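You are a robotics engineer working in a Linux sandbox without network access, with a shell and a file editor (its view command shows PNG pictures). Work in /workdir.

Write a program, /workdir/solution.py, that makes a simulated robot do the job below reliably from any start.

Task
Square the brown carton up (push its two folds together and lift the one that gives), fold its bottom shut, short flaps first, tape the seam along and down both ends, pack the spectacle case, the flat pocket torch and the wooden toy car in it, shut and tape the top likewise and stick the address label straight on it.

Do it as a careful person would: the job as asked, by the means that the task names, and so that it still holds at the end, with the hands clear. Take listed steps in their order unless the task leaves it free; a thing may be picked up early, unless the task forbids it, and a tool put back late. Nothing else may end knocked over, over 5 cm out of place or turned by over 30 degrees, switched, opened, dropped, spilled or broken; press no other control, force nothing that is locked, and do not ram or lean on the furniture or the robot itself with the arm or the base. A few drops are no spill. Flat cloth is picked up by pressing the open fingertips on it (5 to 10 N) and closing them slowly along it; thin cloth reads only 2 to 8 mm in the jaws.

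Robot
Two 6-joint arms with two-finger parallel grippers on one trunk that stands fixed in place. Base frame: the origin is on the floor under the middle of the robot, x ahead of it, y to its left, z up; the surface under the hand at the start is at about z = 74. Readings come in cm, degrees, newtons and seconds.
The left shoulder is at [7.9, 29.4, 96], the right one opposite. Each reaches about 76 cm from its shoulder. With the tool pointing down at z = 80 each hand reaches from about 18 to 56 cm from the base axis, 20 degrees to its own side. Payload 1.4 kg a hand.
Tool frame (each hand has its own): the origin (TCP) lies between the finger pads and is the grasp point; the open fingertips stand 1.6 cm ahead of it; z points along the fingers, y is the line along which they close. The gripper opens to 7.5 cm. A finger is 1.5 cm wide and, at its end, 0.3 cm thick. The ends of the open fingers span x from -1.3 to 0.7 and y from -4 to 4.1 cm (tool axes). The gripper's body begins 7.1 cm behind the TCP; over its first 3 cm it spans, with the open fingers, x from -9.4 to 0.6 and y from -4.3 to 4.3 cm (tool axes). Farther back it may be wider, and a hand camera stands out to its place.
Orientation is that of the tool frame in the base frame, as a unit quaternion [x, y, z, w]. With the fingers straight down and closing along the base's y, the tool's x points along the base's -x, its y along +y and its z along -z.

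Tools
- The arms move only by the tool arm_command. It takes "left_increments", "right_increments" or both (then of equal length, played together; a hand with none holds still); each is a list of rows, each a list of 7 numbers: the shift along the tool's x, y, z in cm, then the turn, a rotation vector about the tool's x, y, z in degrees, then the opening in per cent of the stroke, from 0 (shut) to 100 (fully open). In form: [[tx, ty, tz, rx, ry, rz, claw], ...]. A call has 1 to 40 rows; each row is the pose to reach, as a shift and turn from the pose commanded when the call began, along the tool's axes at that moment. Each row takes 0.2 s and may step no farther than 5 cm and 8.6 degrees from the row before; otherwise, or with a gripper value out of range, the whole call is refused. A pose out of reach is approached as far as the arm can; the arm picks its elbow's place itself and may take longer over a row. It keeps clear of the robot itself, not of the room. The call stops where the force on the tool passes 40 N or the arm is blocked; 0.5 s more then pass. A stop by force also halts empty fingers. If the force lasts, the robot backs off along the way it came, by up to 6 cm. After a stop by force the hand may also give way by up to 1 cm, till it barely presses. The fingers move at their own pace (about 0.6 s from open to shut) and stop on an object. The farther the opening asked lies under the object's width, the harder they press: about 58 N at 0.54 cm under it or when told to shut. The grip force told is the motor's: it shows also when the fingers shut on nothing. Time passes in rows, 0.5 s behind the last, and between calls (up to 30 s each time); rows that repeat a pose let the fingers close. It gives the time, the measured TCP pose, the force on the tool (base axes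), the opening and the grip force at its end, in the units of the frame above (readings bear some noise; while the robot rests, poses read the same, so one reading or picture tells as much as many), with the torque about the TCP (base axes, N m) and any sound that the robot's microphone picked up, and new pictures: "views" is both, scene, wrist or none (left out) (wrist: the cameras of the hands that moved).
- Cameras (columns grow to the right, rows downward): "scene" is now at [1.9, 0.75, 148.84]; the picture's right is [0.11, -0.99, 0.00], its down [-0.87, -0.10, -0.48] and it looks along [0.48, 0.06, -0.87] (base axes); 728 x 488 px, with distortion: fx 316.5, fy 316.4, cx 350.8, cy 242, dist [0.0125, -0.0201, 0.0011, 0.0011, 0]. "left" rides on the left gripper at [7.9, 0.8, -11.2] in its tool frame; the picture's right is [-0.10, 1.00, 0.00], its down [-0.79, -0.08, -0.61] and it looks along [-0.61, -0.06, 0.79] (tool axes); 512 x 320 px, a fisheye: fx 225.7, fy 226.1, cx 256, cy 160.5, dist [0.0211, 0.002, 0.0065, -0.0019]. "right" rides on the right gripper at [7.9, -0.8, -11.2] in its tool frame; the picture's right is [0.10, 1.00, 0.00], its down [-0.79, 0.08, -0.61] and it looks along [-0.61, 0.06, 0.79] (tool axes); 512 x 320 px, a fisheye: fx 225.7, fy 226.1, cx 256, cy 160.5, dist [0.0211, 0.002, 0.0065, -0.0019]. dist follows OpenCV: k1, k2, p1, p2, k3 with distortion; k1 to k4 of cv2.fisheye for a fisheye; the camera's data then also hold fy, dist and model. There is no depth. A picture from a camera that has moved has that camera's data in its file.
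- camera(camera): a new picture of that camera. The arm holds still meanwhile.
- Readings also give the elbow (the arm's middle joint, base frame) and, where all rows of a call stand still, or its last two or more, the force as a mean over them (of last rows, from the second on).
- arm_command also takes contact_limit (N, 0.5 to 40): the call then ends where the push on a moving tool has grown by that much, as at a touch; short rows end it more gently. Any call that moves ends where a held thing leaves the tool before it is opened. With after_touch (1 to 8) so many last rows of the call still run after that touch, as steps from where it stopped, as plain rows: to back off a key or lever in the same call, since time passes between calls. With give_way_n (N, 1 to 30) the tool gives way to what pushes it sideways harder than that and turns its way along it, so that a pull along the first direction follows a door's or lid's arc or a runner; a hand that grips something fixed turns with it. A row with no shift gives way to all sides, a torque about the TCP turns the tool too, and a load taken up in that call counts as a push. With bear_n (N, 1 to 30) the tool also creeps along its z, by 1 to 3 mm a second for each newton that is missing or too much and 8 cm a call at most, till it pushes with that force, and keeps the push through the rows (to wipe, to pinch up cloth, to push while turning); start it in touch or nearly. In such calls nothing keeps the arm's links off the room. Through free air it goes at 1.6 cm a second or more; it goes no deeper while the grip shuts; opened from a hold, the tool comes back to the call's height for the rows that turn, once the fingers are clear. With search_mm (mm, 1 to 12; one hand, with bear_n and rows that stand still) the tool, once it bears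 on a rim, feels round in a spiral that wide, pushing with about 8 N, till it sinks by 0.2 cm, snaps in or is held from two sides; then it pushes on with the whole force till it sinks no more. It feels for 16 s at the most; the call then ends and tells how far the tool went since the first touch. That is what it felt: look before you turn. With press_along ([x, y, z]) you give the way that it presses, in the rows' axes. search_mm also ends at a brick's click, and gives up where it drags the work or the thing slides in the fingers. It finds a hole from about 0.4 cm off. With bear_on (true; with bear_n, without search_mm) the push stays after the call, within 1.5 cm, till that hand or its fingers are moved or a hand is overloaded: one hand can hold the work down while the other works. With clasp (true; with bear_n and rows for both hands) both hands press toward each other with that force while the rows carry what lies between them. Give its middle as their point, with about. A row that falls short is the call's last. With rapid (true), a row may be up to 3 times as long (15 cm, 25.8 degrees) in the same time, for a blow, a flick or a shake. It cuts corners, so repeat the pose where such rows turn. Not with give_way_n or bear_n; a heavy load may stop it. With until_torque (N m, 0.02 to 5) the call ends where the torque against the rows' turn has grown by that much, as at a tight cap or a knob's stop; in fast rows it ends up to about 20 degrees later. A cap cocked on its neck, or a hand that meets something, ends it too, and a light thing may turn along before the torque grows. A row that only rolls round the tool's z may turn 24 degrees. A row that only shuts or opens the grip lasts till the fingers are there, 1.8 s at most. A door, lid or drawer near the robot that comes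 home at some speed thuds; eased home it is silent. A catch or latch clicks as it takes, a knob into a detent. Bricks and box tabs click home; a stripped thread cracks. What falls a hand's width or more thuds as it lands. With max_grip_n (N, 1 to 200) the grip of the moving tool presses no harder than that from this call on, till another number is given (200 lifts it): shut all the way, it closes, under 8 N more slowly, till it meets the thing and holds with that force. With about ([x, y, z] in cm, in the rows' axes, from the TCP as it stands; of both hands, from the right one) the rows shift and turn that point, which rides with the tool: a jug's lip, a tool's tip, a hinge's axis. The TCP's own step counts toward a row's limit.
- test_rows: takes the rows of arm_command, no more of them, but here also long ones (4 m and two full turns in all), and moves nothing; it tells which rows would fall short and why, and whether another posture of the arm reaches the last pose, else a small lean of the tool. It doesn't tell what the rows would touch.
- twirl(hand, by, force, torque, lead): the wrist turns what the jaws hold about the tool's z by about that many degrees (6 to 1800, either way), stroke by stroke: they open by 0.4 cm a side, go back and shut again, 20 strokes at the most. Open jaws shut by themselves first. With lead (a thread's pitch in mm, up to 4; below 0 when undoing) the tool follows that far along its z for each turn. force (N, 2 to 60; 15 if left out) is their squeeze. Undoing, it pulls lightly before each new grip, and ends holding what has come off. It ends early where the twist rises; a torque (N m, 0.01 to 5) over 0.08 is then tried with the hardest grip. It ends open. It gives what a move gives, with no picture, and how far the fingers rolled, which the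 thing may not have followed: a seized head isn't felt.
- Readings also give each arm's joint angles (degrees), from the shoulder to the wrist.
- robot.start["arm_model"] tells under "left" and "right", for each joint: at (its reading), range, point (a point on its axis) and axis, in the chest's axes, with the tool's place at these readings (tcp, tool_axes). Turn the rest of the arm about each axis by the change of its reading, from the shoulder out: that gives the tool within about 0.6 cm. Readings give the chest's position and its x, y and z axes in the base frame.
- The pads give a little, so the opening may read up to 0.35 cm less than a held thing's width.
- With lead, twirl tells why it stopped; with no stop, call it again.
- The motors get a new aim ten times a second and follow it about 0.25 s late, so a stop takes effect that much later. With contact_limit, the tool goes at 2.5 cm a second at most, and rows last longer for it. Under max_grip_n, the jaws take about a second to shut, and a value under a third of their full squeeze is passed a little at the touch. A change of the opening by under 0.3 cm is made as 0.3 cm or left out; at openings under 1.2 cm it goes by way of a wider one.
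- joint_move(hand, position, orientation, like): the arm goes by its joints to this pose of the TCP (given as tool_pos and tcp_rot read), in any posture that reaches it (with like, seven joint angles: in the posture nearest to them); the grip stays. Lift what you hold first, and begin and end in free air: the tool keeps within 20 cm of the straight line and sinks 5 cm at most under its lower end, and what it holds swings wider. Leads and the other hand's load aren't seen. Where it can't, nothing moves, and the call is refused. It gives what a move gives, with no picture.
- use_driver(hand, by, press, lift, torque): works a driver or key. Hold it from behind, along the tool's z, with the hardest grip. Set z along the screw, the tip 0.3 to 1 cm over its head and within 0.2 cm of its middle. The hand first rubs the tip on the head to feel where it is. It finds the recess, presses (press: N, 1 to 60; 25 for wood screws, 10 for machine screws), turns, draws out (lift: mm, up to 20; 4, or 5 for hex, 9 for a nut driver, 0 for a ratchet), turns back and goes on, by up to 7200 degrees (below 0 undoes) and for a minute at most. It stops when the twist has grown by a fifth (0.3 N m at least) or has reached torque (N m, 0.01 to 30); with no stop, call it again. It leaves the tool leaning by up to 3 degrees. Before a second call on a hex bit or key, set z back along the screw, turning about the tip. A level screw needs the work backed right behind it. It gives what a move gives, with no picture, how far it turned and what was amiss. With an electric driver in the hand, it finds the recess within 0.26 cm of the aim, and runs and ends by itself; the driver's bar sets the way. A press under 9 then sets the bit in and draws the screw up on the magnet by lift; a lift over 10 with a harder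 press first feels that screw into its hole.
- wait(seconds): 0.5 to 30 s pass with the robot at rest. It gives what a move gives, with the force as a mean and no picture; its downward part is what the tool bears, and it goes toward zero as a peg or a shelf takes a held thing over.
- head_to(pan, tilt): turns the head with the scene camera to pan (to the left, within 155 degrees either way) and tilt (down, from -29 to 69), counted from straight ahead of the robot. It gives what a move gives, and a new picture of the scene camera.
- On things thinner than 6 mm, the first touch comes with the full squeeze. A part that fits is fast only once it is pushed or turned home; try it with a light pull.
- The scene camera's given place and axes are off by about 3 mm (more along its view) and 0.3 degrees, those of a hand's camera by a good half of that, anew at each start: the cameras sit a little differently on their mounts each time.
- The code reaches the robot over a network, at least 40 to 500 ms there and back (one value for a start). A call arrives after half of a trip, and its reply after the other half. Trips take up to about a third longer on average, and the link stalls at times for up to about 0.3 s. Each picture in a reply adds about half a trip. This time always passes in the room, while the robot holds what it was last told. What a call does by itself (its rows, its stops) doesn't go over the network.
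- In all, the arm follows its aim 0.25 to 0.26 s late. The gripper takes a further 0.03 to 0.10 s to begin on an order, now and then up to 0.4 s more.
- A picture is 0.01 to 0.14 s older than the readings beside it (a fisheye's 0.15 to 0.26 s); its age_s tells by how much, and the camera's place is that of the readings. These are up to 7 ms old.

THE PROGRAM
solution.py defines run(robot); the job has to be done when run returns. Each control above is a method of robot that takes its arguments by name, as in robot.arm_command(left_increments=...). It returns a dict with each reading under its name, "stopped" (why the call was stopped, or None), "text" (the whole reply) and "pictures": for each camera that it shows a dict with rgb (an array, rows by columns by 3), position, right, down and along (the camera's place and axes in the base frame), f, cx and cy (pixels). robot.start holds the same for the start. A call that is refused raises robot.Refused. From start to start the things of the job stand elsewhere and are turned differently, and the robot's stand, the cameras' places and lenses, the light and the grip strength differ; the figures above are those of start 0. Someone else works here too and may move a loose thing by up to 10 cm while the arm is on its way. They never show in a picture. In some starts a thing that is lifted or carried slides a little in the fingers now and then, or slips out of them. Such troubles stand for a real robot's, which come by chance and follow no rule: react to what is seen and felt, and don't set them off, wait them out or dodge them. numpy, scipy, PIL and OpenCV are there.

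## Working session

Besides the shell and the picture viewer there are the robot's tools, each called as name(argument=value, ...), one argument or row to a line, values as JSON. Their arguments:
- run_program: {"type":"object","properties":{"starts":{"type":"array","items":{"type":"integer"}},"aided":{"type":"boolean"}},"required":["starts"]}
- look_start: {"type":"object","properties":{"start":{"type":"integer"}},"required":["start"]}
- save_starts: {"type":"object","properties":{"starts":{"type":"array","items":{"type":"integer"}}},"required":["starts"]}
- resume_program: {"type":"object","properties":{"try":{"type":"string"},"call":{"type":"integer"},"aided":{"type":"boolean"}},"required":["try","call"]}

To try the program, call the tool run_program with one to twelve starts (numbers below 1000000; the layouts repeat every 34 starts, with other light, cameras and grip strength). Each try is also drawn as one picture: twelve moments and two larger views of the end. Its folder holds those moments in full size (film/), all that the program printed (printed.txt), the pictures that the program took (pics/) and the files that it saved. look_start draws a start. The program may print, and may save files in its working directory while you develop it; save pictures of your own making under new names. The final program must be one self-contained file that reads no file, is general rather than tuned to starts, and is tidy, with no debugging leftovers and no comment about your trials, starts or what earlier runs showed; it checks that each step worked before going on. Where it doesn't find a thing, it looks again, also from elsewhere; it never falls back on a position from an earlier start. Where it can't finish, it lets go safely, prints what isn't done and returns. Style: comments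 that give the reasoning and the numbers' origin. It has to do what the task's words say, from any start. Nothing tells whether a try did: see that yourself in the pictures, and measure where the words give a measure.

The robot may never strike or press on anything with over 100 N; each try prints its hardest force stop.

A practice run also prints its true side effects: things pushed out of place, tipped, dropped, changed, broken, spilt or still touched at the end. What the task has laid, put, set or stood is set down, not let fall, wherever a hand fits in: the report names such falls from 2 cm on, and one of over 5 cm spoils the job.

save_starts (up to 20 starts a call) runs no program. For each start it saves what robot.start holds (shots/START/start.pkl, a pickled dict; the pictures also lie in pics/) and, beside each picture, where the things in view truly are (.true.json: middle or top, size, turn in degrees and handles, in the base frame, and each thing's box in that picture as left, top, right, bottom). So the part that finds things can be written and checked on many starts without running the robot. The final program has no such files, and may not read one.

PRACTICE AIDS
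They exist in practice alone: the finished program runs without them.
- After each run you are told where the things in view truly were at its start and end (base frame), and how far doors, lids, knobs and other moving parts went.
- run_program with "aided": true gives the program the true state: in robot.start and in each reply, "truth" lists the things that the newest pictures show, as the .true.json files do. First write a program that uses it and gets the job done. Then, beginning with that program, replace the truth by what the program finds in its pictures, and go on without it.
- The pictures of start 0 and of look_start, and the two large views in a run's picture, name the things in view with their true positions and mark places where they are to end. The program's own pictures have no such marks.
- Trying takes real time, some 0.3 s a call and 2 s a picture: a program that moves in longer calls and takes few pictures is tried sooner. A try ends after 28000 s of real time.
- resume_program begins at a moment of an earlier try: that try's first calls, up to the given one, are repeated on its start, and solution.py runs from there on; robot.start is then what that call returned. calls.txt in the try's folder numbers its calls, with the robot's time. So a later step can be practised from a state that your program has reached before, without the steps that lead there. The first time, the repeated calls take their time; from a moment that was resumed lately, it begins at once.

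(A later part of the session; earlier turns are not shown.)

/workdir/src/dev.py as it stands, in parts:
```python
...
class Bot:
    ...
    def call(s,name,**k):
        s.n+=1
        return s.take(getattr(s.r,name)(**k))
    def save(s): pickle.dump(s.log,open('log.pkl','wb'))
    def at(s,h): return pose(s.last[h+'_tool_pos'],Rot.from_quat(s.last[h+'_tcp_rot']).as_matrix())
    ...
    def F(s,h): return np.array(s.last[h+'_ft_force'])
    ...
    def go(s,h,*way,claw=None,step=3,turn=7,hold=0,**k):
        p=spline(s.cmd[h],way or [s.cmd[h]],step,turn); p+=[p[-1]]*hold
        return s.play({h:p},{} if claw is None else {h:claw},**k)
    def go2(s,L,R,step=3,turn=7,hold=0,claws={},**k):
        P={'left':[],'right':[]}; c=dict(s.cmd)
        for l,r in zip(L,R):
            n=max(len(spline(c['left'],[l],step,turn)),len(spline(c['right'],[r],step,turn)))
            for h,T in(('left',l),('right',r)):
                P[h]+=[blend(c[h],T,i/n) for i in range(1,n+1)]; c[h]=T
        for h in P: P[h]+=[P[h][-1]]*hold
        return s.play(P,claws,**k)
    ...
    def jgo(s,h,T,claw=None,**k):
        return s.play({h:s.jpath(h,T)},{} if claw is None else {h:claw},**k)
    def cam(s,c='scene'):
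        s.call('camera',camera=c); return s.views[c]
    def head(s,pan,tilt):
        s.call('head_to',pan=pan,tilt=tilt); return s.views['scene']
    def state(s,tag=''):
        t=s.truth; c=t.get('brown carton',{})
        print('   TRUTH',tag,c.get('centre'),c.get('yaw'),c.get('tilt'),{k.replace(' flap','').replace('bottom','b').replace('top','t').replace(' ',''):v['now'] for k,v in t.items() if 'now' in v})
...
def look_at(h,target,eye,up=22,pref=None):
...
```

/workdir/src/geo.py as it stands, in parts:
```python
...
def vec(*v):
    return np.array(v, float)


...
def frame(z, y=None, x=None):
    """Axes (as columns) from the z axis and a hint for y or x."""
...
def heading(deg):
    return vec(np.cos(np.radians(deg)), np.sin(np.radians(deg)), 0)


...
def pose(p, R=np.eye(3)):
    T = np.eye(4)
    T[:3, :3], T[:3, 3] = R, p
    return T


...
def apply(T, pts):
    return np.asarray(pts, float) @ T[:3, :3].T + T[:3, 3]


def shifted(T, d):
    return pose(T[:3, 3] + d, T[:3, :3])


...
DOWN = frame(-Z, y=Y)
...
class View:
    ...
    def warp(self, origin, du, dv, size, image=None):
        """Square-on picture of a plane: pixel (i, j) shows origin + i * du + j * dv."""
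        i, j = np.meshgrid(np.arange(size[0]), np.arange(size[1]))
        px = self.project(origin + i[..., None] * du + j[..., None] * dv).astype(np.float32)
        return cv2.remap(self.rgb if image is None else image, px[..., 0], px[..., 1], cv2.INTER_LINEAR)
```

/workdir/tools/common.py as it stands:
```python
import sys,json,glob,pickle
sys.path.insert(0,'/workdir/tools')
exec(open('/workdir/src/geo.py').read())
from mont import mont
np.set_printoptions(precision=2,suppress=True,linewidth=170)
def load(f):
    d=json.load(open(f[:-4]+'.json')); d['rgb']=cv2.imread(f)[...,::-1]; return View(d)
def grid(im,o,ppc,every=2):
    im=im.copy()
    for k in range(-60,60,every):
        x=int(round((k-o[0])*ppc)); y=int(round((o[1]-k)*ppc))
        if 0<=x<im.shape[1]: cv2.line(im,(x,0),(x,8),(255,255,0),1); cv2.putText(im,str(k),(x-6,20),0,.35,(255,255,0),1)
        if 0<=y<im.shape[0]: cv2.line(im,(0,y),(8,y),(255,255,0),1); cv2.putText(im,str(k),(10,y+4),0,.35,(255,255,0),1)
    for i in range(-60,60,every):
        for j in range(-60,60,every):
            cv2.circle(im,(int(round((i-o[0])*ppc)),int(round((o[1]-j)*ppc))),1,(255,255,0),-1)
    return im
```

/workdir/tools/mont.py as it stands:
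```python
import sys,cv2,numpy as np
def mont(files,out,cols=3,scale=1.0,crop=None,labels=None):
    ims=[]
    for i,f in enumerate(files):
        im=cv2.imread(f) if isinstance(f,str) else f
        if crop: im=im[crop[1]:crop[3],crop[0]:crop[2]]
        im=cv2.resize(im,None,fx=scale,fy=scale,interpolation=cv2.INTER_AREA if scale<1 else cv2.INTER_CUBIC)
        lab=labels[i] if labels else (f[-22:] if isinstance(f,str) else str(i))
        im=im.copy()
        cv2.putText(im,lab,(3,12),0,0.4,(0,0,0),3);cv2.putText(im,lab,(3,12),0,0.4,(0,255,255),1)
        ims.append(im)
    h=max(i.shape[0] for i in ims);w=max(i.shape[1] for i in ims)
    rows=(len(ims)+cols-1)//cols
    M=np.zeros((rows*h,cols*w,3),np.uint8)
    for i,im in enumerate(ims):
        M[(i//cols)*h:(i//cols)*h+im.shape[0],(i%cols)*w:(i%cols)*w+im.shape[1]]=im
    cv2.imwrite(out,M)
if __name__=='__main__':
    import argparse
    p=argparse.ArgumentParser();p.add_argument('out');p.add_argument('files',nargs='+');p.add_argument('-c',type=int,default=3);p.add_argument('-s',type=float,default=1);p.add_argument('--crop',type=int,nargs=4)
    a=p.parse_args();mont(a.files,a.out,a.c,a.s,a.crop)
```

View /workdir/view/m.png

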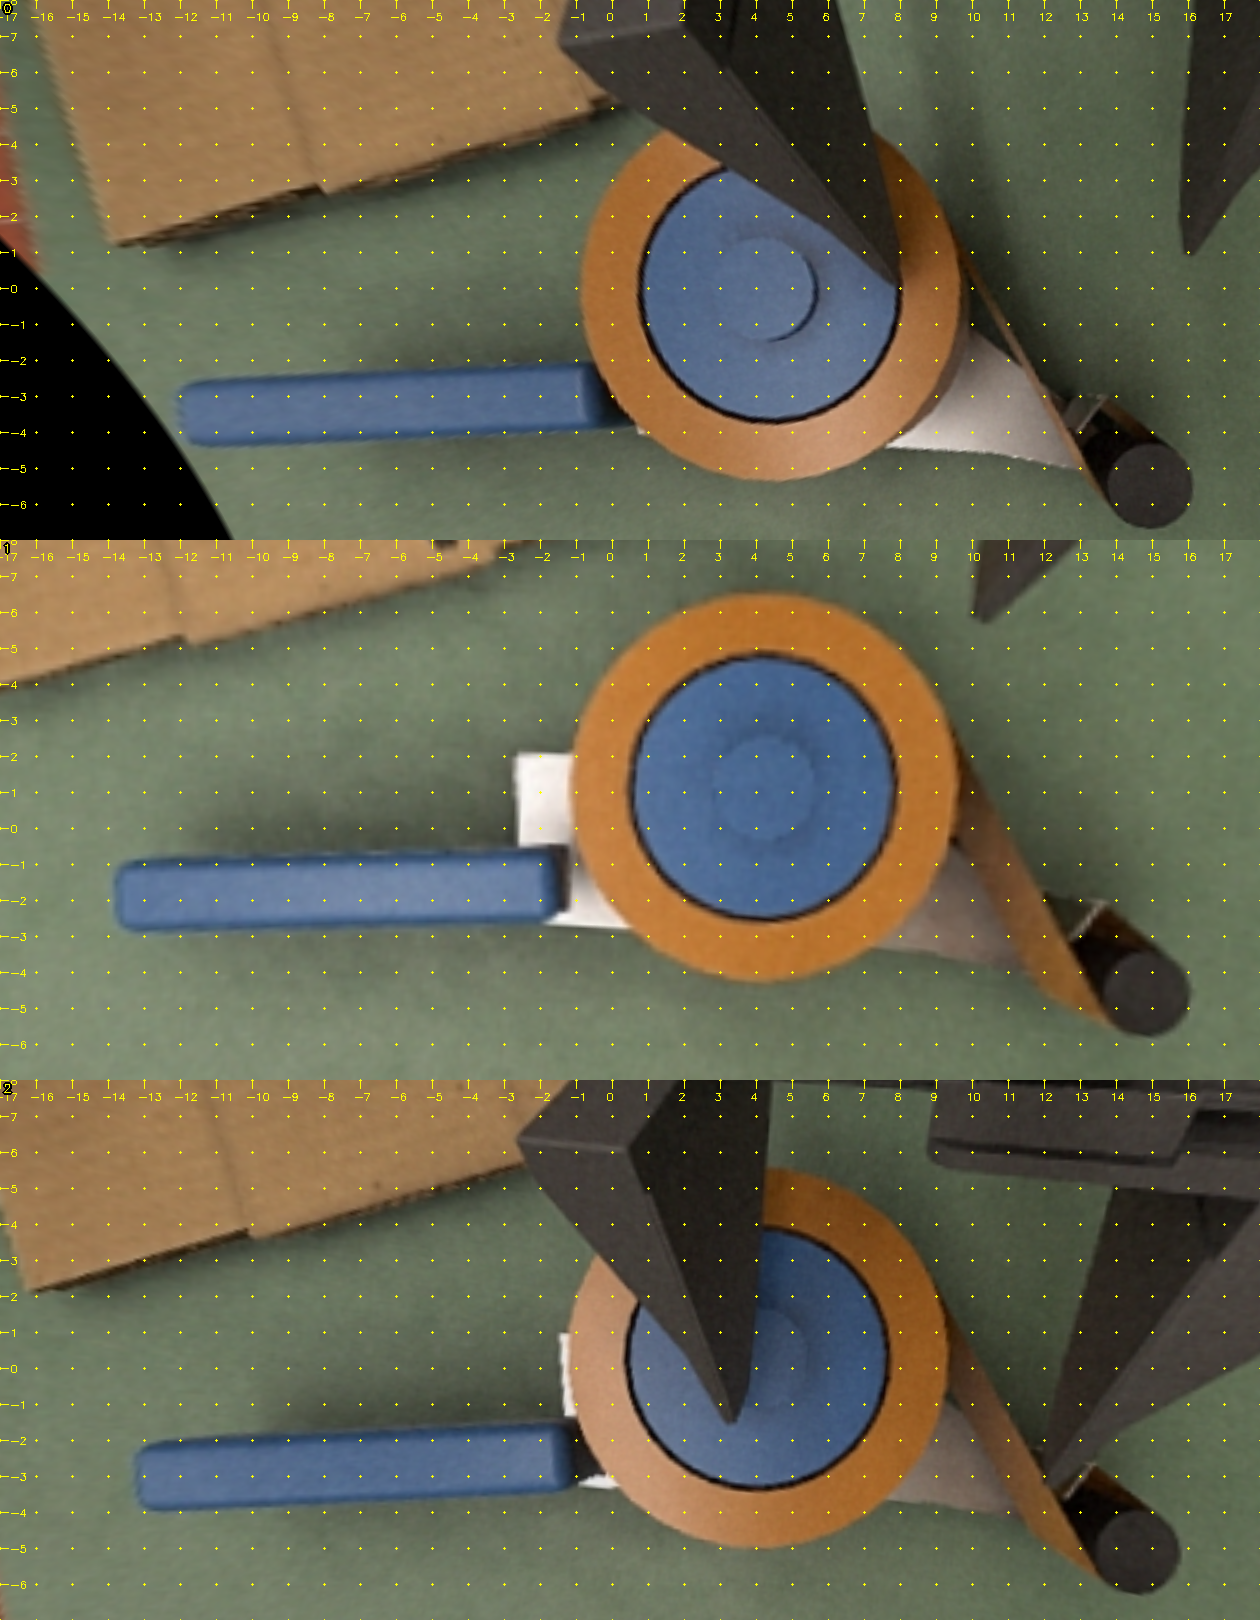

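```bash
cd /workdir; cat > src/e4.py <<'E'
def run(robot):
    b=Bot(robot)
    b.head(-10,55)
    T=pose([45,-12,100],frame(vec(1,0,0),x=-Z))
    b.jgo('right',T,claw=100)
    def shot(T):
        tg=apply(T,[-2,0,-7]); L,m=look_at('left',tg,tg+vec(0,28,0),up=25); print(m)
        b.jgo('left',L,claw=100,views='both')
    shot(T)
    T=pose([45,-12,100],frame(vec(1,0,0),x=Y)); b.jgo('right',T); b.cam('left')
    b.go('right',claw=0,hold=4); b.cam('left')
    T=pose([45,-12,100],frame(vec(1,0,0),x=-Y)); b.jgo('right',T); b.cam('left')
    b.jgo('left',pose([40,20,95],DOWN),claw=0)
    b.jgo('right',pose([40,-40,95],DOWN),claw=0)
    b.cam(); b.state()
    c=vec(*b.truth['brown carton']['centre']); r=heading(b.truth['brown carton']['yaw']); a=np.cross(Z,r); c[2]=74
    lf=c-11.15*r; rf=c+27.1*r; hg=c+11*r
    TIP=vec(-.3,0,1.6)
    def tip(p,R): return pose(p-R@TIP,R)
    RL=frame(-Z*np.cos(.6)+r*np.sin(.6),x=-a); RR=frame(-Z*np.cos(.7)-r*np.sin(.7),x=-a)
    b.go2([tip(lf-1.5*r+5*Z,RL)],[tip(rf+2.5*r+5*Z,RR)])
    b.go('left',tip(lf-1.5*r-1*Z,RL),contact_limit=5,step=1,views='wrist'); zl=apply(b.at('left'),TIP)[2]
    b.go('right',tip(rf+2.5*r-1*Z,RR),contact_limit=5,step=1,views='both'); zr=apply(b.at('right'),TIP)[2]
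    print(zl,zr)
    b.go2([tip(lf-.2*r+(zl-74)*Z,RL)],[tip(rf-1.5*r+(zr-74)*Z,RR)],step=.5,views='both'); b.state()
    for ph in (10,25,45,65,80,90,100):
        p=hg+14.5*(r*np.cos(np.radians(ph))+Z*np.sin(np.radians(ph)))+.3*(r*np.sin(np.radians(ph))-Z*np.cos(np.radians(ph)))
        b.go('right',tip(p,RR),step=1,views='scene'); b.state(ph); print(b.F('left'))
    b.go('right',shifted(b.cmd['right'],10*r),step=1,views='scene'); b.state('off')
    b.call('wait',seconds=5); b.cam(); b.state('5s')
    b.save()
E
cat src/geo.py src/dev.py src/e4.py > solution.py
```

```text
(no output)
```

run_program(
  starts=[0],
  aided=true,
)

```text
start 0: the program ran to its end; ended at 55 s after 26 calls; force stops 0; side effects: none; picture: runs/007_start0/film.png
truly, at the start (base frame, cm): brown carton middle [37.0, -12.0, 74.2], turned -90.0 degrees; spectacle case middle [32.8, 26.2, 75.7], turned -44.0 degrees; brown carton inside top [32.5, -12.0, 82.3], turned -90.0 degrees; flat pocket torch middle [51.1, 25.9, 75.5], turned 157.0 degrees; wooden toy car middle [27.4, 6.9, 75.9], turned -165.0 degrees; address label middle [56.5, 13.0, 81.5], turned -90.0 degrees; brown carton left bottom flap middle [28.3, -9.0, 74.8], turned to 0.0 degrees (shut 90.0, open 0.0); brown carton front bottom flap middle [27.9, -12.0, 74.2], turned to 0.0 degrees (shut 90.0, open 0.0); brown carton left wall middle [37.0, -9.0, 74.8], turned to 2.0 degrees (shut 90.0, open 0.0); brown carton back bottom flap middle [27.9, -28.0, 75.1], turned to 0.0 degrees (shut 90.0, open 0.0); label feeder middle [59.1, 13.0, 77.7], turned -90.0 degrees; brown carton left top flap middle [45.7, -9.0, 74.8], turned to 0.0 degrees (shut 90.0, open 0.0); brown carton back wall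 middle [37.0, -28.0, 75.1], turned to 178.0 degrees (shut 90.0, open 0.0); brown carton front top flap middle [46.1, -12.0, 74.2], turned to 0.0 degrees (shut 90.0, open 0.0); brown carton back top flap middle [46.1, -28.0, 75.1], turned to 0.0 degrees (shut 90.0, open 0.0)
truly, at the end (base frame, cm): brown carton middle [37.0, -11.9, 74.2], turned -90.0 degrees; spectacle case middle [32.8, 26.2, 75.7], turned -44.0 degrees; brown carton inside top [32.5, -11.9, 82.3], turned -90.0 degrees; flat pocket torch middle [51.1, 25.9, 75.5], turned 157.0 degrees; wooden toy car middle [27.4, 6.9, 75.9], turned -165.0 degrees; address label middle [56.5, 13.0, 81.5], turned -90.0 degrees; brown carton left wall middle [37.0, -8.9, 74.8], turned to 2.0 degrees (shut 90.0, open 0.0); brown carton left bottom flap middle [28.3, -8.9, 74.8], turned to 0.0 degrees (shut 90.0, open 0.0); brown carton left top flap middle [45.7, -8.9, 74.8], turned to 0.0 degrees (shut 90.0, open 0.0); brown carton back wall middle [37.0, -27.9, 75.1], turned to 178.0 degrees (shut 90.0, open 0.0); brown carton front bottom flap middle [27.9, -11.9, 74.2], turned to 0.0 degrees (shut 90.0, open 0.0); brown carton front top flap middle [46.1, -11.9, 74.2], turned to 0.0 degrees (shut 90.0, open 0.0); brown carton back top flap middle [46.1, -27.9, 75.1], turned to 0.0 degrees (shut 90.0, open 0.0); brown carton back bottom flap middle [27.9, -27.9, 75.1], turned to 0.0 degrees (shut 90.0, open 0.0); brown carton right bottom flap middle [28.2, -30.9, 74.5], turned to -0.0 degrees (shut 90.0, open 0.0); label feeder middle [59.1, 13.0, 77.7], turned -90.0 degrees
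truly, parts that move: brown carton left bottom flap turns from 90 (shut) to 0 (open) degrees: 0 at the start, 0 to 0 on the way, 0 at the end; brown carton front bottom flap turns from 90 (shut) to 0 (open) degrees: 0 at the start, 0 to 0 on the way, 0 at the end; brown carton left wall turns from 90 (shut) to 0 (open) degrees: 2 at the start, 2 to 2 on the way, 2 at the end; brown carton back bottom flap turns from 90 (shut) to 0 (open) degrees: 0 at the start, 0 to 0 on the way, 0 at the end; brown carton left top flap turns from 90 (shut) to 0 (open) degrees: 0 at the start, 0 to 0 on the way, 0 at the end; brown carton back wall turns from 90 (shut) to 0 (open) degrees: 178 at the start, 178 to 178 on the way, 178 at the end; brown carton front top flap turns from 90 (shut) to 0 (open) degrees: 0 at the start, 0 to 0 on the way, 0 at the end; brown carton back top flap turns from 90 (shut) to 0 (open) degrees: 0 at the start, 0 to 0 on the way, 0 at the end
 0.0, 'rightwall': 2.0, 'rightb': -0.0}
[-1.1  0.7  0.8]
#18 t39 r at [ 36.85 -37.65  80.74] err [ 0.15 -0.35 -0.34] [-1.1 -0.5  0.4] F [ 2.4 -1.4 -1.3] w 0.0 41.2  
   TRUTH 25 [37.0, -11.9, 74.2] -90.0 0 {'leftb': 0.0, 'frontb': 0.0, 'leftwall': 2.0, 'backb': 0.0, 'leftt': 0.0, 'backwall': 178.0, 'frontt': 0.0, 'backt': 0.0, 'rightwall': 2.0, 'rightb': -0.0}
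[-0.7  0.6  0.7]
#19 t41 r at [ 36.8  -34.9   84.99] err [ 0.1  -0.4  -0.27] [-1.1 -0.5  0.4] F [ 1.6 -0.2 -0.7] w 0.0 40.8  
   TRUTH 45 [37.0, -11.9, 74.2] -90.0 0 {'leftb': 0.0, 'frontb': 0.0, 'leftwall': 2.0, 'backb': 0.0, 'leftt': 0.0, 'backwall': 178.0, 'frontt': 0.0, 'backt': 0.0, 'rightwall': 2.0, 'rightb': -0.0}
[-0.5  1.1  1.2]
#20 t43 r at [ 36.62 -30.68  87.8 ] err [-0.08 -0.25 -0.44] [-0.8 -0.1  0.3] F [ 1.6 -1.4 -0.5] w 0.0 41.0  
   TRUTH 65 [37.0, -11.9, 74.2] -90.0 0 {'leftb': 0.0, 'frontb': 0.0, 'leftwall': 2.0, 'backb': 0.0, 'leftt': 0.0, 'backwall': 178.0, 'frontt': 0.0, 'backt': 0.0, 'rightwall': 2.0, 'rightb': -0.0}
[-0.9  1.   1.5]
#21 t44 r at [ 36.67 -27.07  89.05] err [-0.03 -0.23 -0.4 ] [-1.  -0.1  0.3] F [ 2.3 -1.   0.5] w 0.0 41.2  
   TRUTH 80 [37.0, -11.9, 74.2] -90.0 0 {'leftb': 0.0, 'frontb': 0.0, 'leftwall': 2.0, 'backb': 0.0, 'leftt': 0.0, 'backwall': 178.0, 'frontt': 0.0, 'backt': 0.0, 'rightwall': 2.0, 'rightb': -0.0}
[-0.9  0.   1.1]
#22 t46 r at [ 36.68 -24.58  89.31] err [-0.02 -0.25 -0.41] [-1.  -0.2  0.3] F [ 1.5  0.4 -0.1] w 0.0 40.8  
   TRUTH 90 [37.0, -11.9, 74.2] -90.0 0 {'leftb': 0.0, 'frontb': 0.0, 'leftwall': 2.0, 'backb': 0.0, 'leftt': 0.0, 'backwall': 178.0, 'frontt': 0.0, 'backt': 0.0, 'rightwall': 2.0, 'rightb': -0.0}
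[ 0.1  1.  -0.1]
#23 t47 r at [ 36.73 -22.03  89.09] err [ 0.03 -0.22 -0.47] [-1.1 -0.2  0.3] F [ 1.9 -0.3 -0.4] w 0.0 41.1  
   TRUTH 100 [37.0, -11.9, 74.2] -90.0 0 {'leftb': 0.0, 'frontb': 0.0, 'leftwall': 2.0, 'backb': 0.0, 'leftt': 0.0, 'backwall': 178.0, 'frontt': 0.0, 'backt': 0.0, 'rightwall': 2.0, 'rightb': -0.0}
[-0.9  0.3  0.4]
#24 t50 r at [ 36.71 -31.96  89.36] err [ 0.01 -0.15 -0.2 ] [-0.6 -0.5 -0.2] F [-1.6  1.4 -0.3] w 0.0 41.5  
   TRUTH off [37.0, -11.9, 74.2] -90.0 0 {'leftb': 0.0, 'frontb': 0.0, 'leftwall': 2.0, 'backb': 0.0, 'leftt': 0.0, 'backwall': 178.0, 'frontt': 0.0, 'backt': 0.0, 'rightwall': 2.0, 'rightb': -0.0}
   TRUTH 5s [37.0, -11.9, 74.2] -90.0 0 {'leftb': 0.0, 'frontb': 0.0, 'leftwall': 2.0, 'backb': 0.0, 'leftt': 0.0, 'backwall': 178.0, 'frontt': 0.0, 'backt': 0.0, 'rightwall': 2.0, 'rightb': -0.0}
```

```bash
cd /workdir; R=runs/007_start0; grep -v TRUTH $R/printed.txt | sed -n 8,24p | cut -c1-260; P=$R/pics; ls $P | grep png | tr '\n' ' '; ./py tools/mont.py view/m.png $(ls $P/*_left.png | tail -n +2) $(ls $P/*_right.png | tail -n +2) -c 3 -s 1.1
```

```text
#11 t27 r at [ 39.97 -40.09  94.95] err [-0.03 -0.09 -0.05] [-0.3 -0.2  0.6] F [ 0.  -0.1 -0.3] w 0.0 41.0  
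#13 t29 l at [36.8   1.58 80.43] err [0.1  0.03 0.11] [-0.1 -0.5 -0.2] F [-0.9  0.5  1.1] w 0.0 43.0  
#13 t29 r at [ 36.88 -42.76  80.25] err [ 0.18 -0.13  0.03] [-0.7 -0.2 -0.2] F [-2.1  1.8  1. ] w 0.0 41.1  
#14 t32 l at [36.65  1.54 76.24] err [-0.05 -0.01  1.92] [-0.5  0.1 -0.1] F [2.3 0.1 0.3] w 0.0 42.1 stopped in row 5 (left hand): the force on the tool changed by as much as was asked; the commanded pose now lies on the row's line, as far along as the tool go
#15 t35 r at [ 36.76 -42.48  76.09] err [0.06 0.15 1.87] [ 0.   0.1 -0.3] F [ 2.2 -0.9 -1. ] w 0.0 41.2 stopped in row 6 (right hand): the force on the tool changed by as much as was asked; the commanded pose now lies on the row's line, as far along as the too
74.92757686592981 74.86609295372426
#16 t37 l at [36.62  0.29 76.4 ] err [-0.08  0.04  0.15] [-0.5 -0.1 -0.2] F [-1.7  1.6  1. ] w 0.0 42.4  
#16 t37 r at [ 36.64 -39.    75.9 ] err [-0.06 -0.37 -0.19] [-1.   0.1  0.4] F [ 1.9 -0.3  0.4] w 0.0 41.3  
#17 t38 r at [ 36.74 -38.72  77.17] err [ 0.04 -0.36 -0.28] [-1.1 -0.5  0.4] F [ 1.4 -1.2 -1.2] w 0.0 40.9  
[-1.1  0.7  0.8]
#18 t39 r at [ 36.85 -37.65  80.74] err [ 0.15 -0.35 -0.34] [-1.1 -0.5  0.4] F [ 2.4 -1.4 -1.3] w 0.0 41.2  
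[-0.7  0.6  0.7]
#19 t41 r at [ 36.8  -34.9   84.99] err [ 0.1  -0.4  -0.27] [-1.1 -0.5  0.4] F [ 1.6 -0.2 -0.7] w 0.0 40.8  
[-0.5  1.1  1.2]
#20 t43 r at [ 36.62 -30.68  87.8 ] err [-0.08 -0.25 -0.44] [-0.8 -0.1  0.3] F [ 1.6 -1.4 -0.5] w 0.0 41.0  
[-0.9  1.   1.5]
#21 t44 r at [ 36.67 -27.07  89.05] err [-0.03 -0.23 -0.4 ] [-1.  -0.1  0.3] F [ 2.3 -1.   0.5] w 0.0 41.2  
000_left.png 000_right.png 000_scene.png 001_scene.png 003_left.png 003_scene.png 005_left.png 008_left.png 011_left.png 015_scene.png 017_left.png 018_right.png 018_scene.png 019_left.png 019_right.png 019_scene.png 020_scene.png 021_scene.png 022_scene.png 023_scene.png 024_scene.png 025_scene.png 026_scene.png 027_scene.png 030_scene.png 
```

View /workdir/view/m.png

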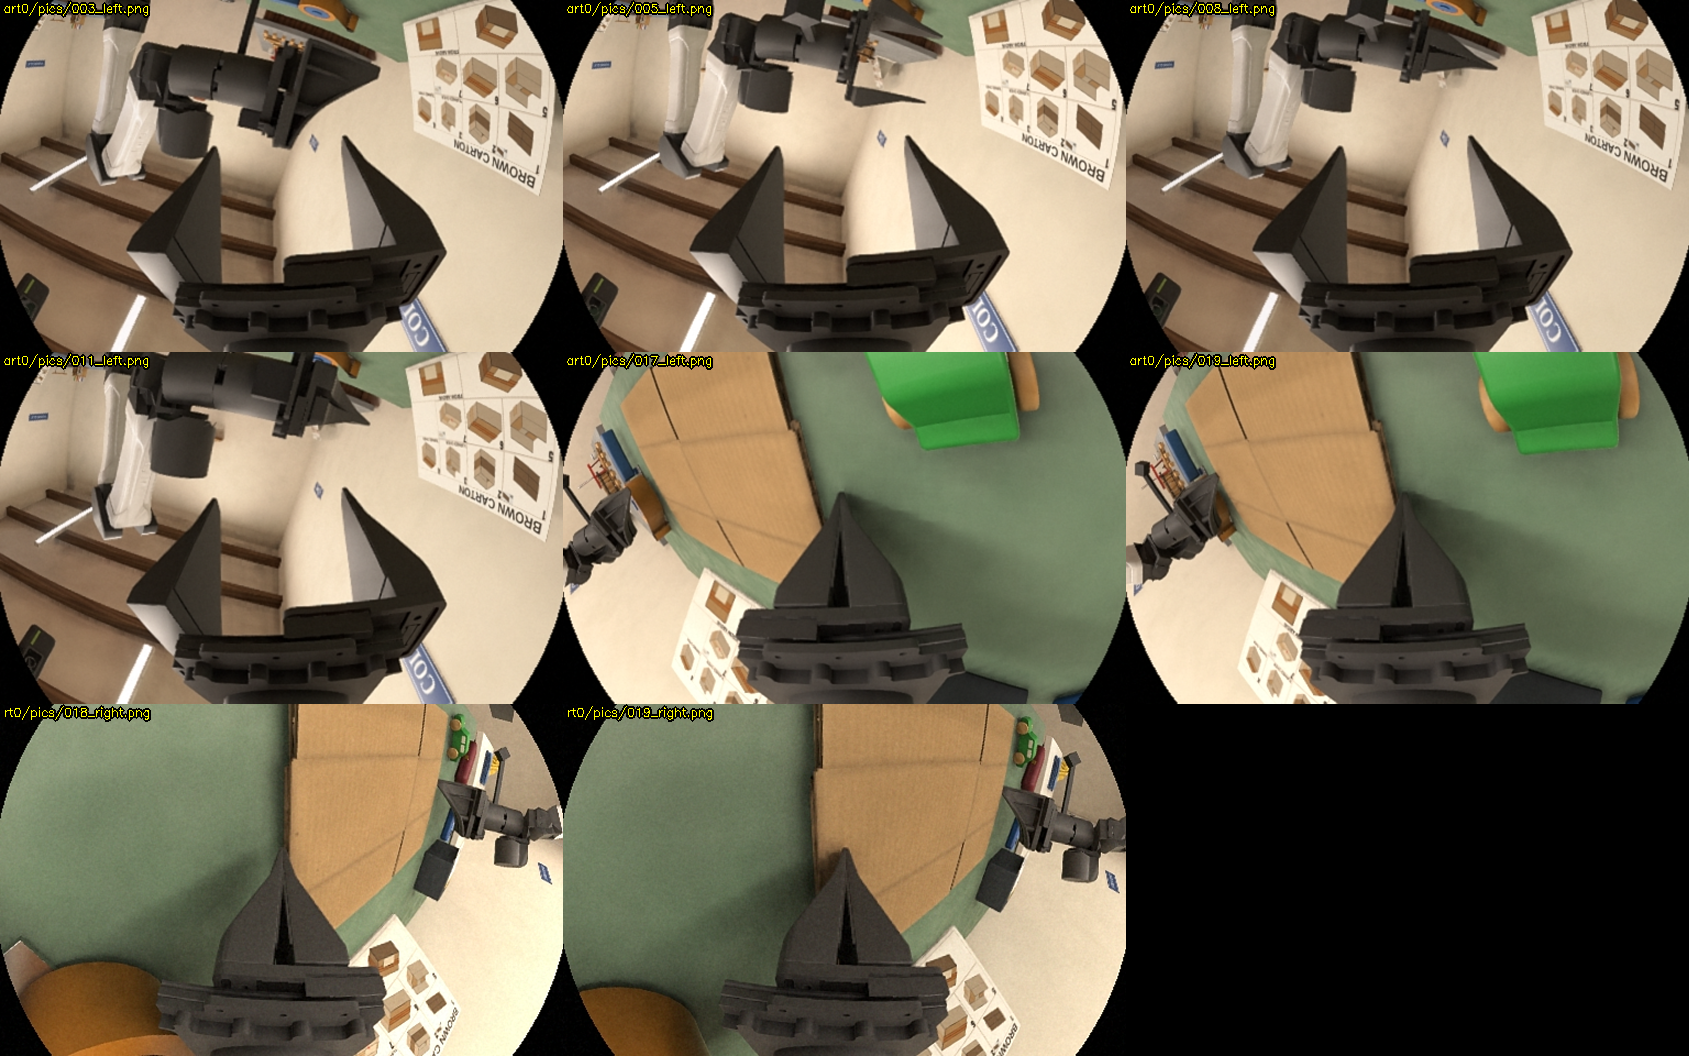

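```bash
cd /workdir; grep -m1 "stopped in row" runs/007_start0/printed.txt | cut -c100-; cat >> src/dev.py <<'E'
TIP=vec(-.3,0,1.6)
def tip(p,R): return pose(p-R@TIP,R)
def cs(a): return np.cos(np.radians(a))
def sn(a): return np.sin(np.radians(a))
def quiet_end():
    print('\n'*1+'.'*2600)
E
cat > src/e4.py <<'E'
def run(robot):
    b=Bot(robot)
    b.head(-10,55)
    b.jgo('left',pose([40,20,95],DOWN),claw=0)
    b.jgo('right',pose([40,-40,95],DOWN),claw=0)
    b.cam(); b.state()
    c=vec(*b.truth['brown carton']['centre']); r=heading(b.truth['brown carton']['yaw']); a=np.cross(Z,r); c[2]=74
    lf=c-11.15*r; rf=c+27.1*r; hg=c+11*r
    RL=frame(-Z*cs(35)+r*sn(35),x=-a); RR=frame(-Z*cs(40)-r*sn(40),x=-a)
    b.go2([tip(lf-1.5*r+5*Z,RL)],[tip(rf+2.5*r+5*Z,RR)])
    b.go2([tip(lf-1.5*r-1*Z,RL)],[tip(rf+2.5*r-1*Z,RR)],step=1,hold=2,views='wrist')
    zl=apply(b.at('left'),TIP)[2]; zr=apply(b.at('right'),TIP)[2]
    print(zl,zr)
    b.go2([tip(lf-.2*r+(zl-74.1)*Z,RL)],[tip(rf-2*r+(zr-74.1)*Z,RR)],step=.5,views='both'); b.state()
    for ph in (10,25,45,65,80,90,100):
        p=hg+13.5*(r*cs(ph)+Z*sn(ph))+.3*(r*sn(ph)-Z*cs(ph))
        b.go('right',tip(p,RR),step=1,views='scene'); b.state(ph); print(b.F('left'))
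    b.go('right',shifted(b.cmd['right'],10*r),step=1,views='scene'); b.state('off')
    b.call('wait',seconds=5); b.cam(); b.state('5s')
    b.save()
E
cat src/geo.py src/dev.py src/e4.py > solution.py
```

```text
1 stopped in row 5 (left hand): the force on the tool changed by as much as was asked; the commanded pose now lies on the row's line, as far along as the tool got stopped in row 5 (left hand): the force on the tool changed by as much as was asked; the commanded pose now lies on the row's line, as far along as the tool got
```

run_program(
  starts=[0],
  aided=true,
)

```text
start 0: the program ran to its end; ended at 32 s after 17 calls; force stops 1, the hardest at 42 N; side effects: none; picture: runs/008_start0/film.png
truly, at the start (base frame, cm): brown carton middle [37.0, -12.0, 74.2], turned -90.0 degrees; spectacle case middle [32.8, 26.2, 75.7], turned -44.0 degrees; brown carton inside top [32.5, -12.0, 82.3], turned -90.0 degrees; flat pocket torch middle [51.1, 25.9, 75.5], turned 157.0 degrees; wooden toy car middle [27.4, 6.9, 75.9], turned -165.0 degrees; address label middle [56.5, 13.0, 81.5], turned -90.0 degrees; brown carton left bottom flap middle [28.3, -9.0, 74.8], turned to 0.0 degrees (shut 90.0, open 0.0); brown carton front bottom flap middle [27.9, -12.0, 74.2], turned to 0.0 degrees (shut 90.0, open 0.0); brown carton left wall middle [37.0, -9.0, 74.8], turned to 2.0 degrees (shut 90.0, open 0.0); brown carton back bottom flap middle [27.9, -28.0, 75.1], turned to 0.0 degrees (shut 90.0, open 0.0); label feeder middle [59.1, 13.0, 77.7], turned -90.0 degrees; brown carton left top flap middle [45.7, -9.0, 74.8], turned to 0.0 degrees (shut 90.0, open 0.0); brown carton back wall middle [37.0, -28.0, 75.1], turned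 to 178.0 degrees (shut 90.0, open 0.0); brown carton front top flap middle [46.1, -12.0, 74.2], turned to 0.0 degrees (shut 90.0, open 0.0); brown carton back top flap middle [46.1, -28.0, 75.1], turned to 0.0 degrees (shut 90.0, open 0.0)
truly, at the end (base frame, cm): brown carton middle [37.7, -9.4, 74.2], turned -86.0 degrees; spectacle case middle [32.8, 26.2, 75.7], turned -44.0 degrees; brown carton inside top [33.3, -9.8, 82.3], turned -86.0 degrees; flat pocket torch middle [51.1, 25.9, 75.5], turned 157.0 degrees; wooden toy car middle [27.4, 6.9, 75.9], turned -165.0 degrees; address label middle [56.5, 13.0, 81.5], turned -90.0 degrees; brown carton left wall middle [37.5, -6.4, 74.8], turned to 2.0 degrees (shut 90.0, open 0.0); brown carton left bottom flap middle [28.8, -7.1, 74.8], turned to 0.1 degrees (shut 90.0, open 0.0); brown carton left top flap middle [46.2, -5.7, 74.8], turned to 0.1 degrees (shut 90.0, open 0.0); brown carton front bottom flap middle [28.6, -10.1, 74.2], turned to 0.2 degrees (shut 90.0, open 0.0); brown carton front top flap middle [46.8, -8.7, 74.2], turned to 0.2 degrees (shut 90.0, open 0.0); brown carton back wall middle [38.9, -25.4, 75.1], turned to 178.0 degrees (shut 90.0, open 0.0); brown carton right bottom flap middle [30.4, -29.0, 74.5], turned to -0.0 degrees (shut 90.0, open 0.0); brown carton back bottom flap middle [29.8, -26.1, 75.1], turned to 0.4 degrees (shut 90.0, open 0.0); brown carton back top flap middle [48.0, -24.7, 75.1], turned to 0.4 degrees (shut 90.0, open 0.0); label feeder middle [59.1, 13.0, 77.7], turned -90.0 degrees
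truly, parts that move: brown carton left bottom flap turns from 90 (shut) to 0 (open) degrees: 0 at the start, 0 to 0.1 on the way, 0.1 at the end; brown carton front bottom flap turns from 90 (shut) to 0 (open) degrees: 0 at the start, 0 to 0.2 on the way, 0.2 at the end; brown carton left wall turns from 90 (shut) to 0 (open) degrees: 2 at the start, 2 to 2 on the way, 2 at the end; brown carton back bottom flap turns from 90 (shut) to 0 (open) degrees: 0 at the start, 0 to 0.4 on the way, 0.4 at the end; brown carton left top flap turns from 90 (shut) to 0 (open) degrees: 0 at the start, 0 to 0.1 on the way, 0.1 at the end; brown carton back wall turns from 90 (shut) to 0 (open) degrees: 178 at the start, 178 to 178 on the way, 178 at the end; brown carton front top flap turns from 90 (shut) to 0 (open) degrees: 0 at the start, 0 to 0.2 on the way, 0.2 at the end; brown carton back top flap turns from 90 (shut) to 0 (open) degrees: 0 at the start, 0 to 0.4 on the way, 0.4 at the end
 [-9.9 -3.6  4.2] F [  2.2 -18.9   1.3] w 0.0 41.5  
   TRUTH 45 [37.2, -9.9, 76.3] -90.0 11 {'leftb': 0.0, 'frontb': 0.0, 'leftwall': 2.0, 'backb': 0.0, 'leftt': 0.0, 'backwall': 178.0, 'frontt': 0.0, 'backt': 0.0, 'rightwall': 2.0, 'rightb': -0.0}
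[ 2.  14.6 17.1]
#11 t18 r at [ 38.34 -35.82  84.65] err [ 1.64 -5.81 -2.68] [-16.5  -6.3   5.3] F [  1.2 -26.7   6.2] w 0.0 41.7  
   TRUTH 65 [37.3, -9.3, 76.8] -88.0 14 {'leftb': 0.0, 'frontb': 0.0, 'leftwall': 2.0, 'backb': 0.0, 'leftt': 0.0, 'backwall': 178.0, 'frontt': 0.0, 'backt': 0.0, 'rightwall': 2.0, 'rightb': -0.0}
[ 2.4 17.2 19.2]
#12 t19 r at [ 39.13 -34.71  85.3 ] err [ 2.43 -8.04 -3.17] [-23.4  -8.7   6.3] F [  2.4 -36.1   8.3] w 0.0 41.5  
   TRUTH 80 [37.5, -9.0, 77.0] -86.0 15 {'leftb': 0.0, 'frontb': 0.0, 'leftwall': 2.0, 'backb': 0.0, 'leftt': 0.0, 'backwall': 178.0, 'frontt': 0.0, 'backt': 0.0, 'rightwall': 2.0, 'rightb': -0.0}
[ 1.9 18.7 23.3]
#13 t20 r at [ 39.77 -35.7   85.21] err [  3.07 -11.37  -3.52] [-27.7 -10.6   7.6] F [-0.7  0.1  0.3] w 0.0 0.1 stopped in row 2 (right hand): the force on the tool passed its limit at 42 N (the readings are from after the stop); the commanded pose is now the measured one stops so far: 1, the hardest at 42 N | stopped in row 2 (right hand): the force on the tool passed its limit at 42 N (the readings are from after the stop); the commanded pose is now the measured one
   TRUTH 90 [37.7, -9.4, 74.3] -86.0 0 {'leftb': 0.1, 'frontb': 0.2, 'leftwall': 2.0, 'backb': 0.4, 'leftt': 0.1, 'backwall': 178.0, 'frontt': 0.2, 'backt': 0.4, 'rightwall': 2.0, 'rightb': -0.0}
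[2.2 6.6 7.8]
#14 t24 r at [ 36.49 -21.13  89.41] err [-0.21  0.85  0.84] [ 3.3  1.6 -1.1] F [ 1.4 -0.3 -0.5] w 0.0 0.1  stops so far: 1, the hardest at 42 N
   TRUTH 100 [37.7, -9.4, 74.2] -86.0 0 {'leftb': 0.1, 'frontb': 0.2, 'leftwall': 2.0, 'backb': 0.4, 'leftt': 0.1, 'backwall': 178.0, 'frontt': 0.2, 'backt': 0.4, 'rightwall': 2.0, 'rightb': -0.0}
[2.8 3.7 5.3]
#15 t27 r at [ 36.54 -30.94  89.08] err [-0.16  1.04  0.51] [ 3.7  1.1 -1.6] F [-1.3  1.5  0.1] w 0.0 0.0  stops so far: 1, the hardest at 42 N
   TRUTH off [37.7, -9.4, 74.2] -86.0 0 {'leftb': 0.1, 'frontb': 0.2, 'leftwall': 2.0, 'backb': 0.4, 'leftt': 0.1, 'backwall': 178.0, 'frontt': 0.2, 'backt': 0.4, 'rightwall': 2.0, 'rightb': -0.0}
   TRUTH 5s [37.7, -9.4, 74.2] -86.0 0 {'leftb': 0.1, 'frontb': 0.2, 'leftwall': 2.0, 'backb': 0.4, 'leftt': 0.1, 'backwall': 178.0, 'frontt': 0.2, 'backt': 0.4, 'rightwall': 2.0, 'rightb': -0.0}
```

```bash
cd /workdir; grep -v TRUTH runs/008_start0/printed.txt | sed -n 3,14p | cut -c1-160; grep TRUTH runs/008_start0/printed.txt | cut -c1-60|head -5; cat > /tmp/t.py <<'E'
from common import *
ims=[]
P='runs/007_start0/pics/'
for f,R,ax in [('003_left',frame(X,x=-Z),0),('005_left',frame(X,x=Y),1),('008_left',frame(X,x=Y),1)]:
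    V=load(P+f+'.png'); ppc=16; T=pose([45,-12,100],R)
    o=T[:3,3]; a=R[:,2]; b=R[:,ax]
    if f=='003_left': o=o+4*Y
    ims.append(grid(V.warp(o-30*a+12*b,a/ppc,-b/ppc,(34*ppc,26*ppc)),(-30,12),ppc,2)[...,::-1])
P='runs/008_start0/pics/'
fs=sorted(glob.glob(P+'*_left.png'))[-1:]+sorted(glob.glob(P+'*_right.png'))[-1:]+sorted(glob.glob(P+'*_scene.png'))[6:7]
ims+=[cv2.imread(f) for f in fs[:2]]+[cv2.imread(fs[2])[60:440,100:640]]
mont(ims,'view/m.png',3)
E
./py /tmp/t.py
```

```text
#5 t7 l at [36.87  1.87 80.54] err [0.17 0.3  0.23] [ 0.3 -0.2 -0.3] F [ 1.3 -0.7  0.5] w 0.0 44.7  
#5 t7 r at [ 36.76 -42.67  80.27] err [ 0.06 -0.04  0.04] [-0.4  0.  -0.4] F [-2.7  2.3  0.6] w 0.0 42.2  
#6 t9 l at [36.59  1.66 75.85] err [-0.11  0.09  1.54] [-2.1  1.9 -0.2] F [ 2.1 16.7 27.2] w 0.0 44.8  
#6 t9 r at [ 36.62 -42.24  74.88] err [-0.08  0.39  0.65] [ 1.5  0.4 -0.4] F [-1.8  2.4  5.9] w 0.0 41.8  
74.56471353164156 73.67922766094316
#7 t12 l at [36.53  1.35 76.06] err [-0.17  1.08  0.28] [ 1.4  1.4 -0.1] F [ 1.8 16.2 18.6] w 0.0 44.1  
#7 t12 r at [ 36.67 -38.82  74.62] err [-0.03 -0.69 -0.18] [-1.3 -0.4  0.8] F [ 1.6 -7.7  3.9] w 0.0 42.2  
#8 t13 r at [ 37.07 -38.69  76.41] err [ 0.37 -1.31 -0.86] [-3.2 -2.1  1.7] F [ 2.4 -6.4 -1.9] w 0.0 41.8  
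[ 2.4 17.1 19.2]
#9 t15 r at [ 37.23 -38.27  79.55] err [ 0.53 -1.88 -1.11] [-4.7 -2.7  2.4] F [ 1.3 -9.5 -1.1] w 0.0 42.0  
[ 1.8 16.1 18.8]
#10 t16 r at [ 37.33 -37.38  82.61] err [ 0.63 -3.59 -1.95] [-9.9 -3.6  4.2] F [  2.2 -18.9   1.3] w 0.0 41.5  
   TRUTH  [37.0, -12.0, 74.2] -90.0 0 {'leftb': 0.0, 'frontb
   TRUTH  [37.0, -10.1, 74.2] -90.0 0 {'leftb': 0.0, 'frontb
   TRUTH 10 [37.2, -10.1, 74.6] -90.0 2 {'leftb': 0.0, 'fron
   TRUTH 25 [37.2, -10.0, 75.5] -90.0 7 {'leftb': 0.0, 'fron
   TRUTH 45 [37.2, -9.9, 76.3] -90.0 11 {'leftb': 0.0, 'fron
```

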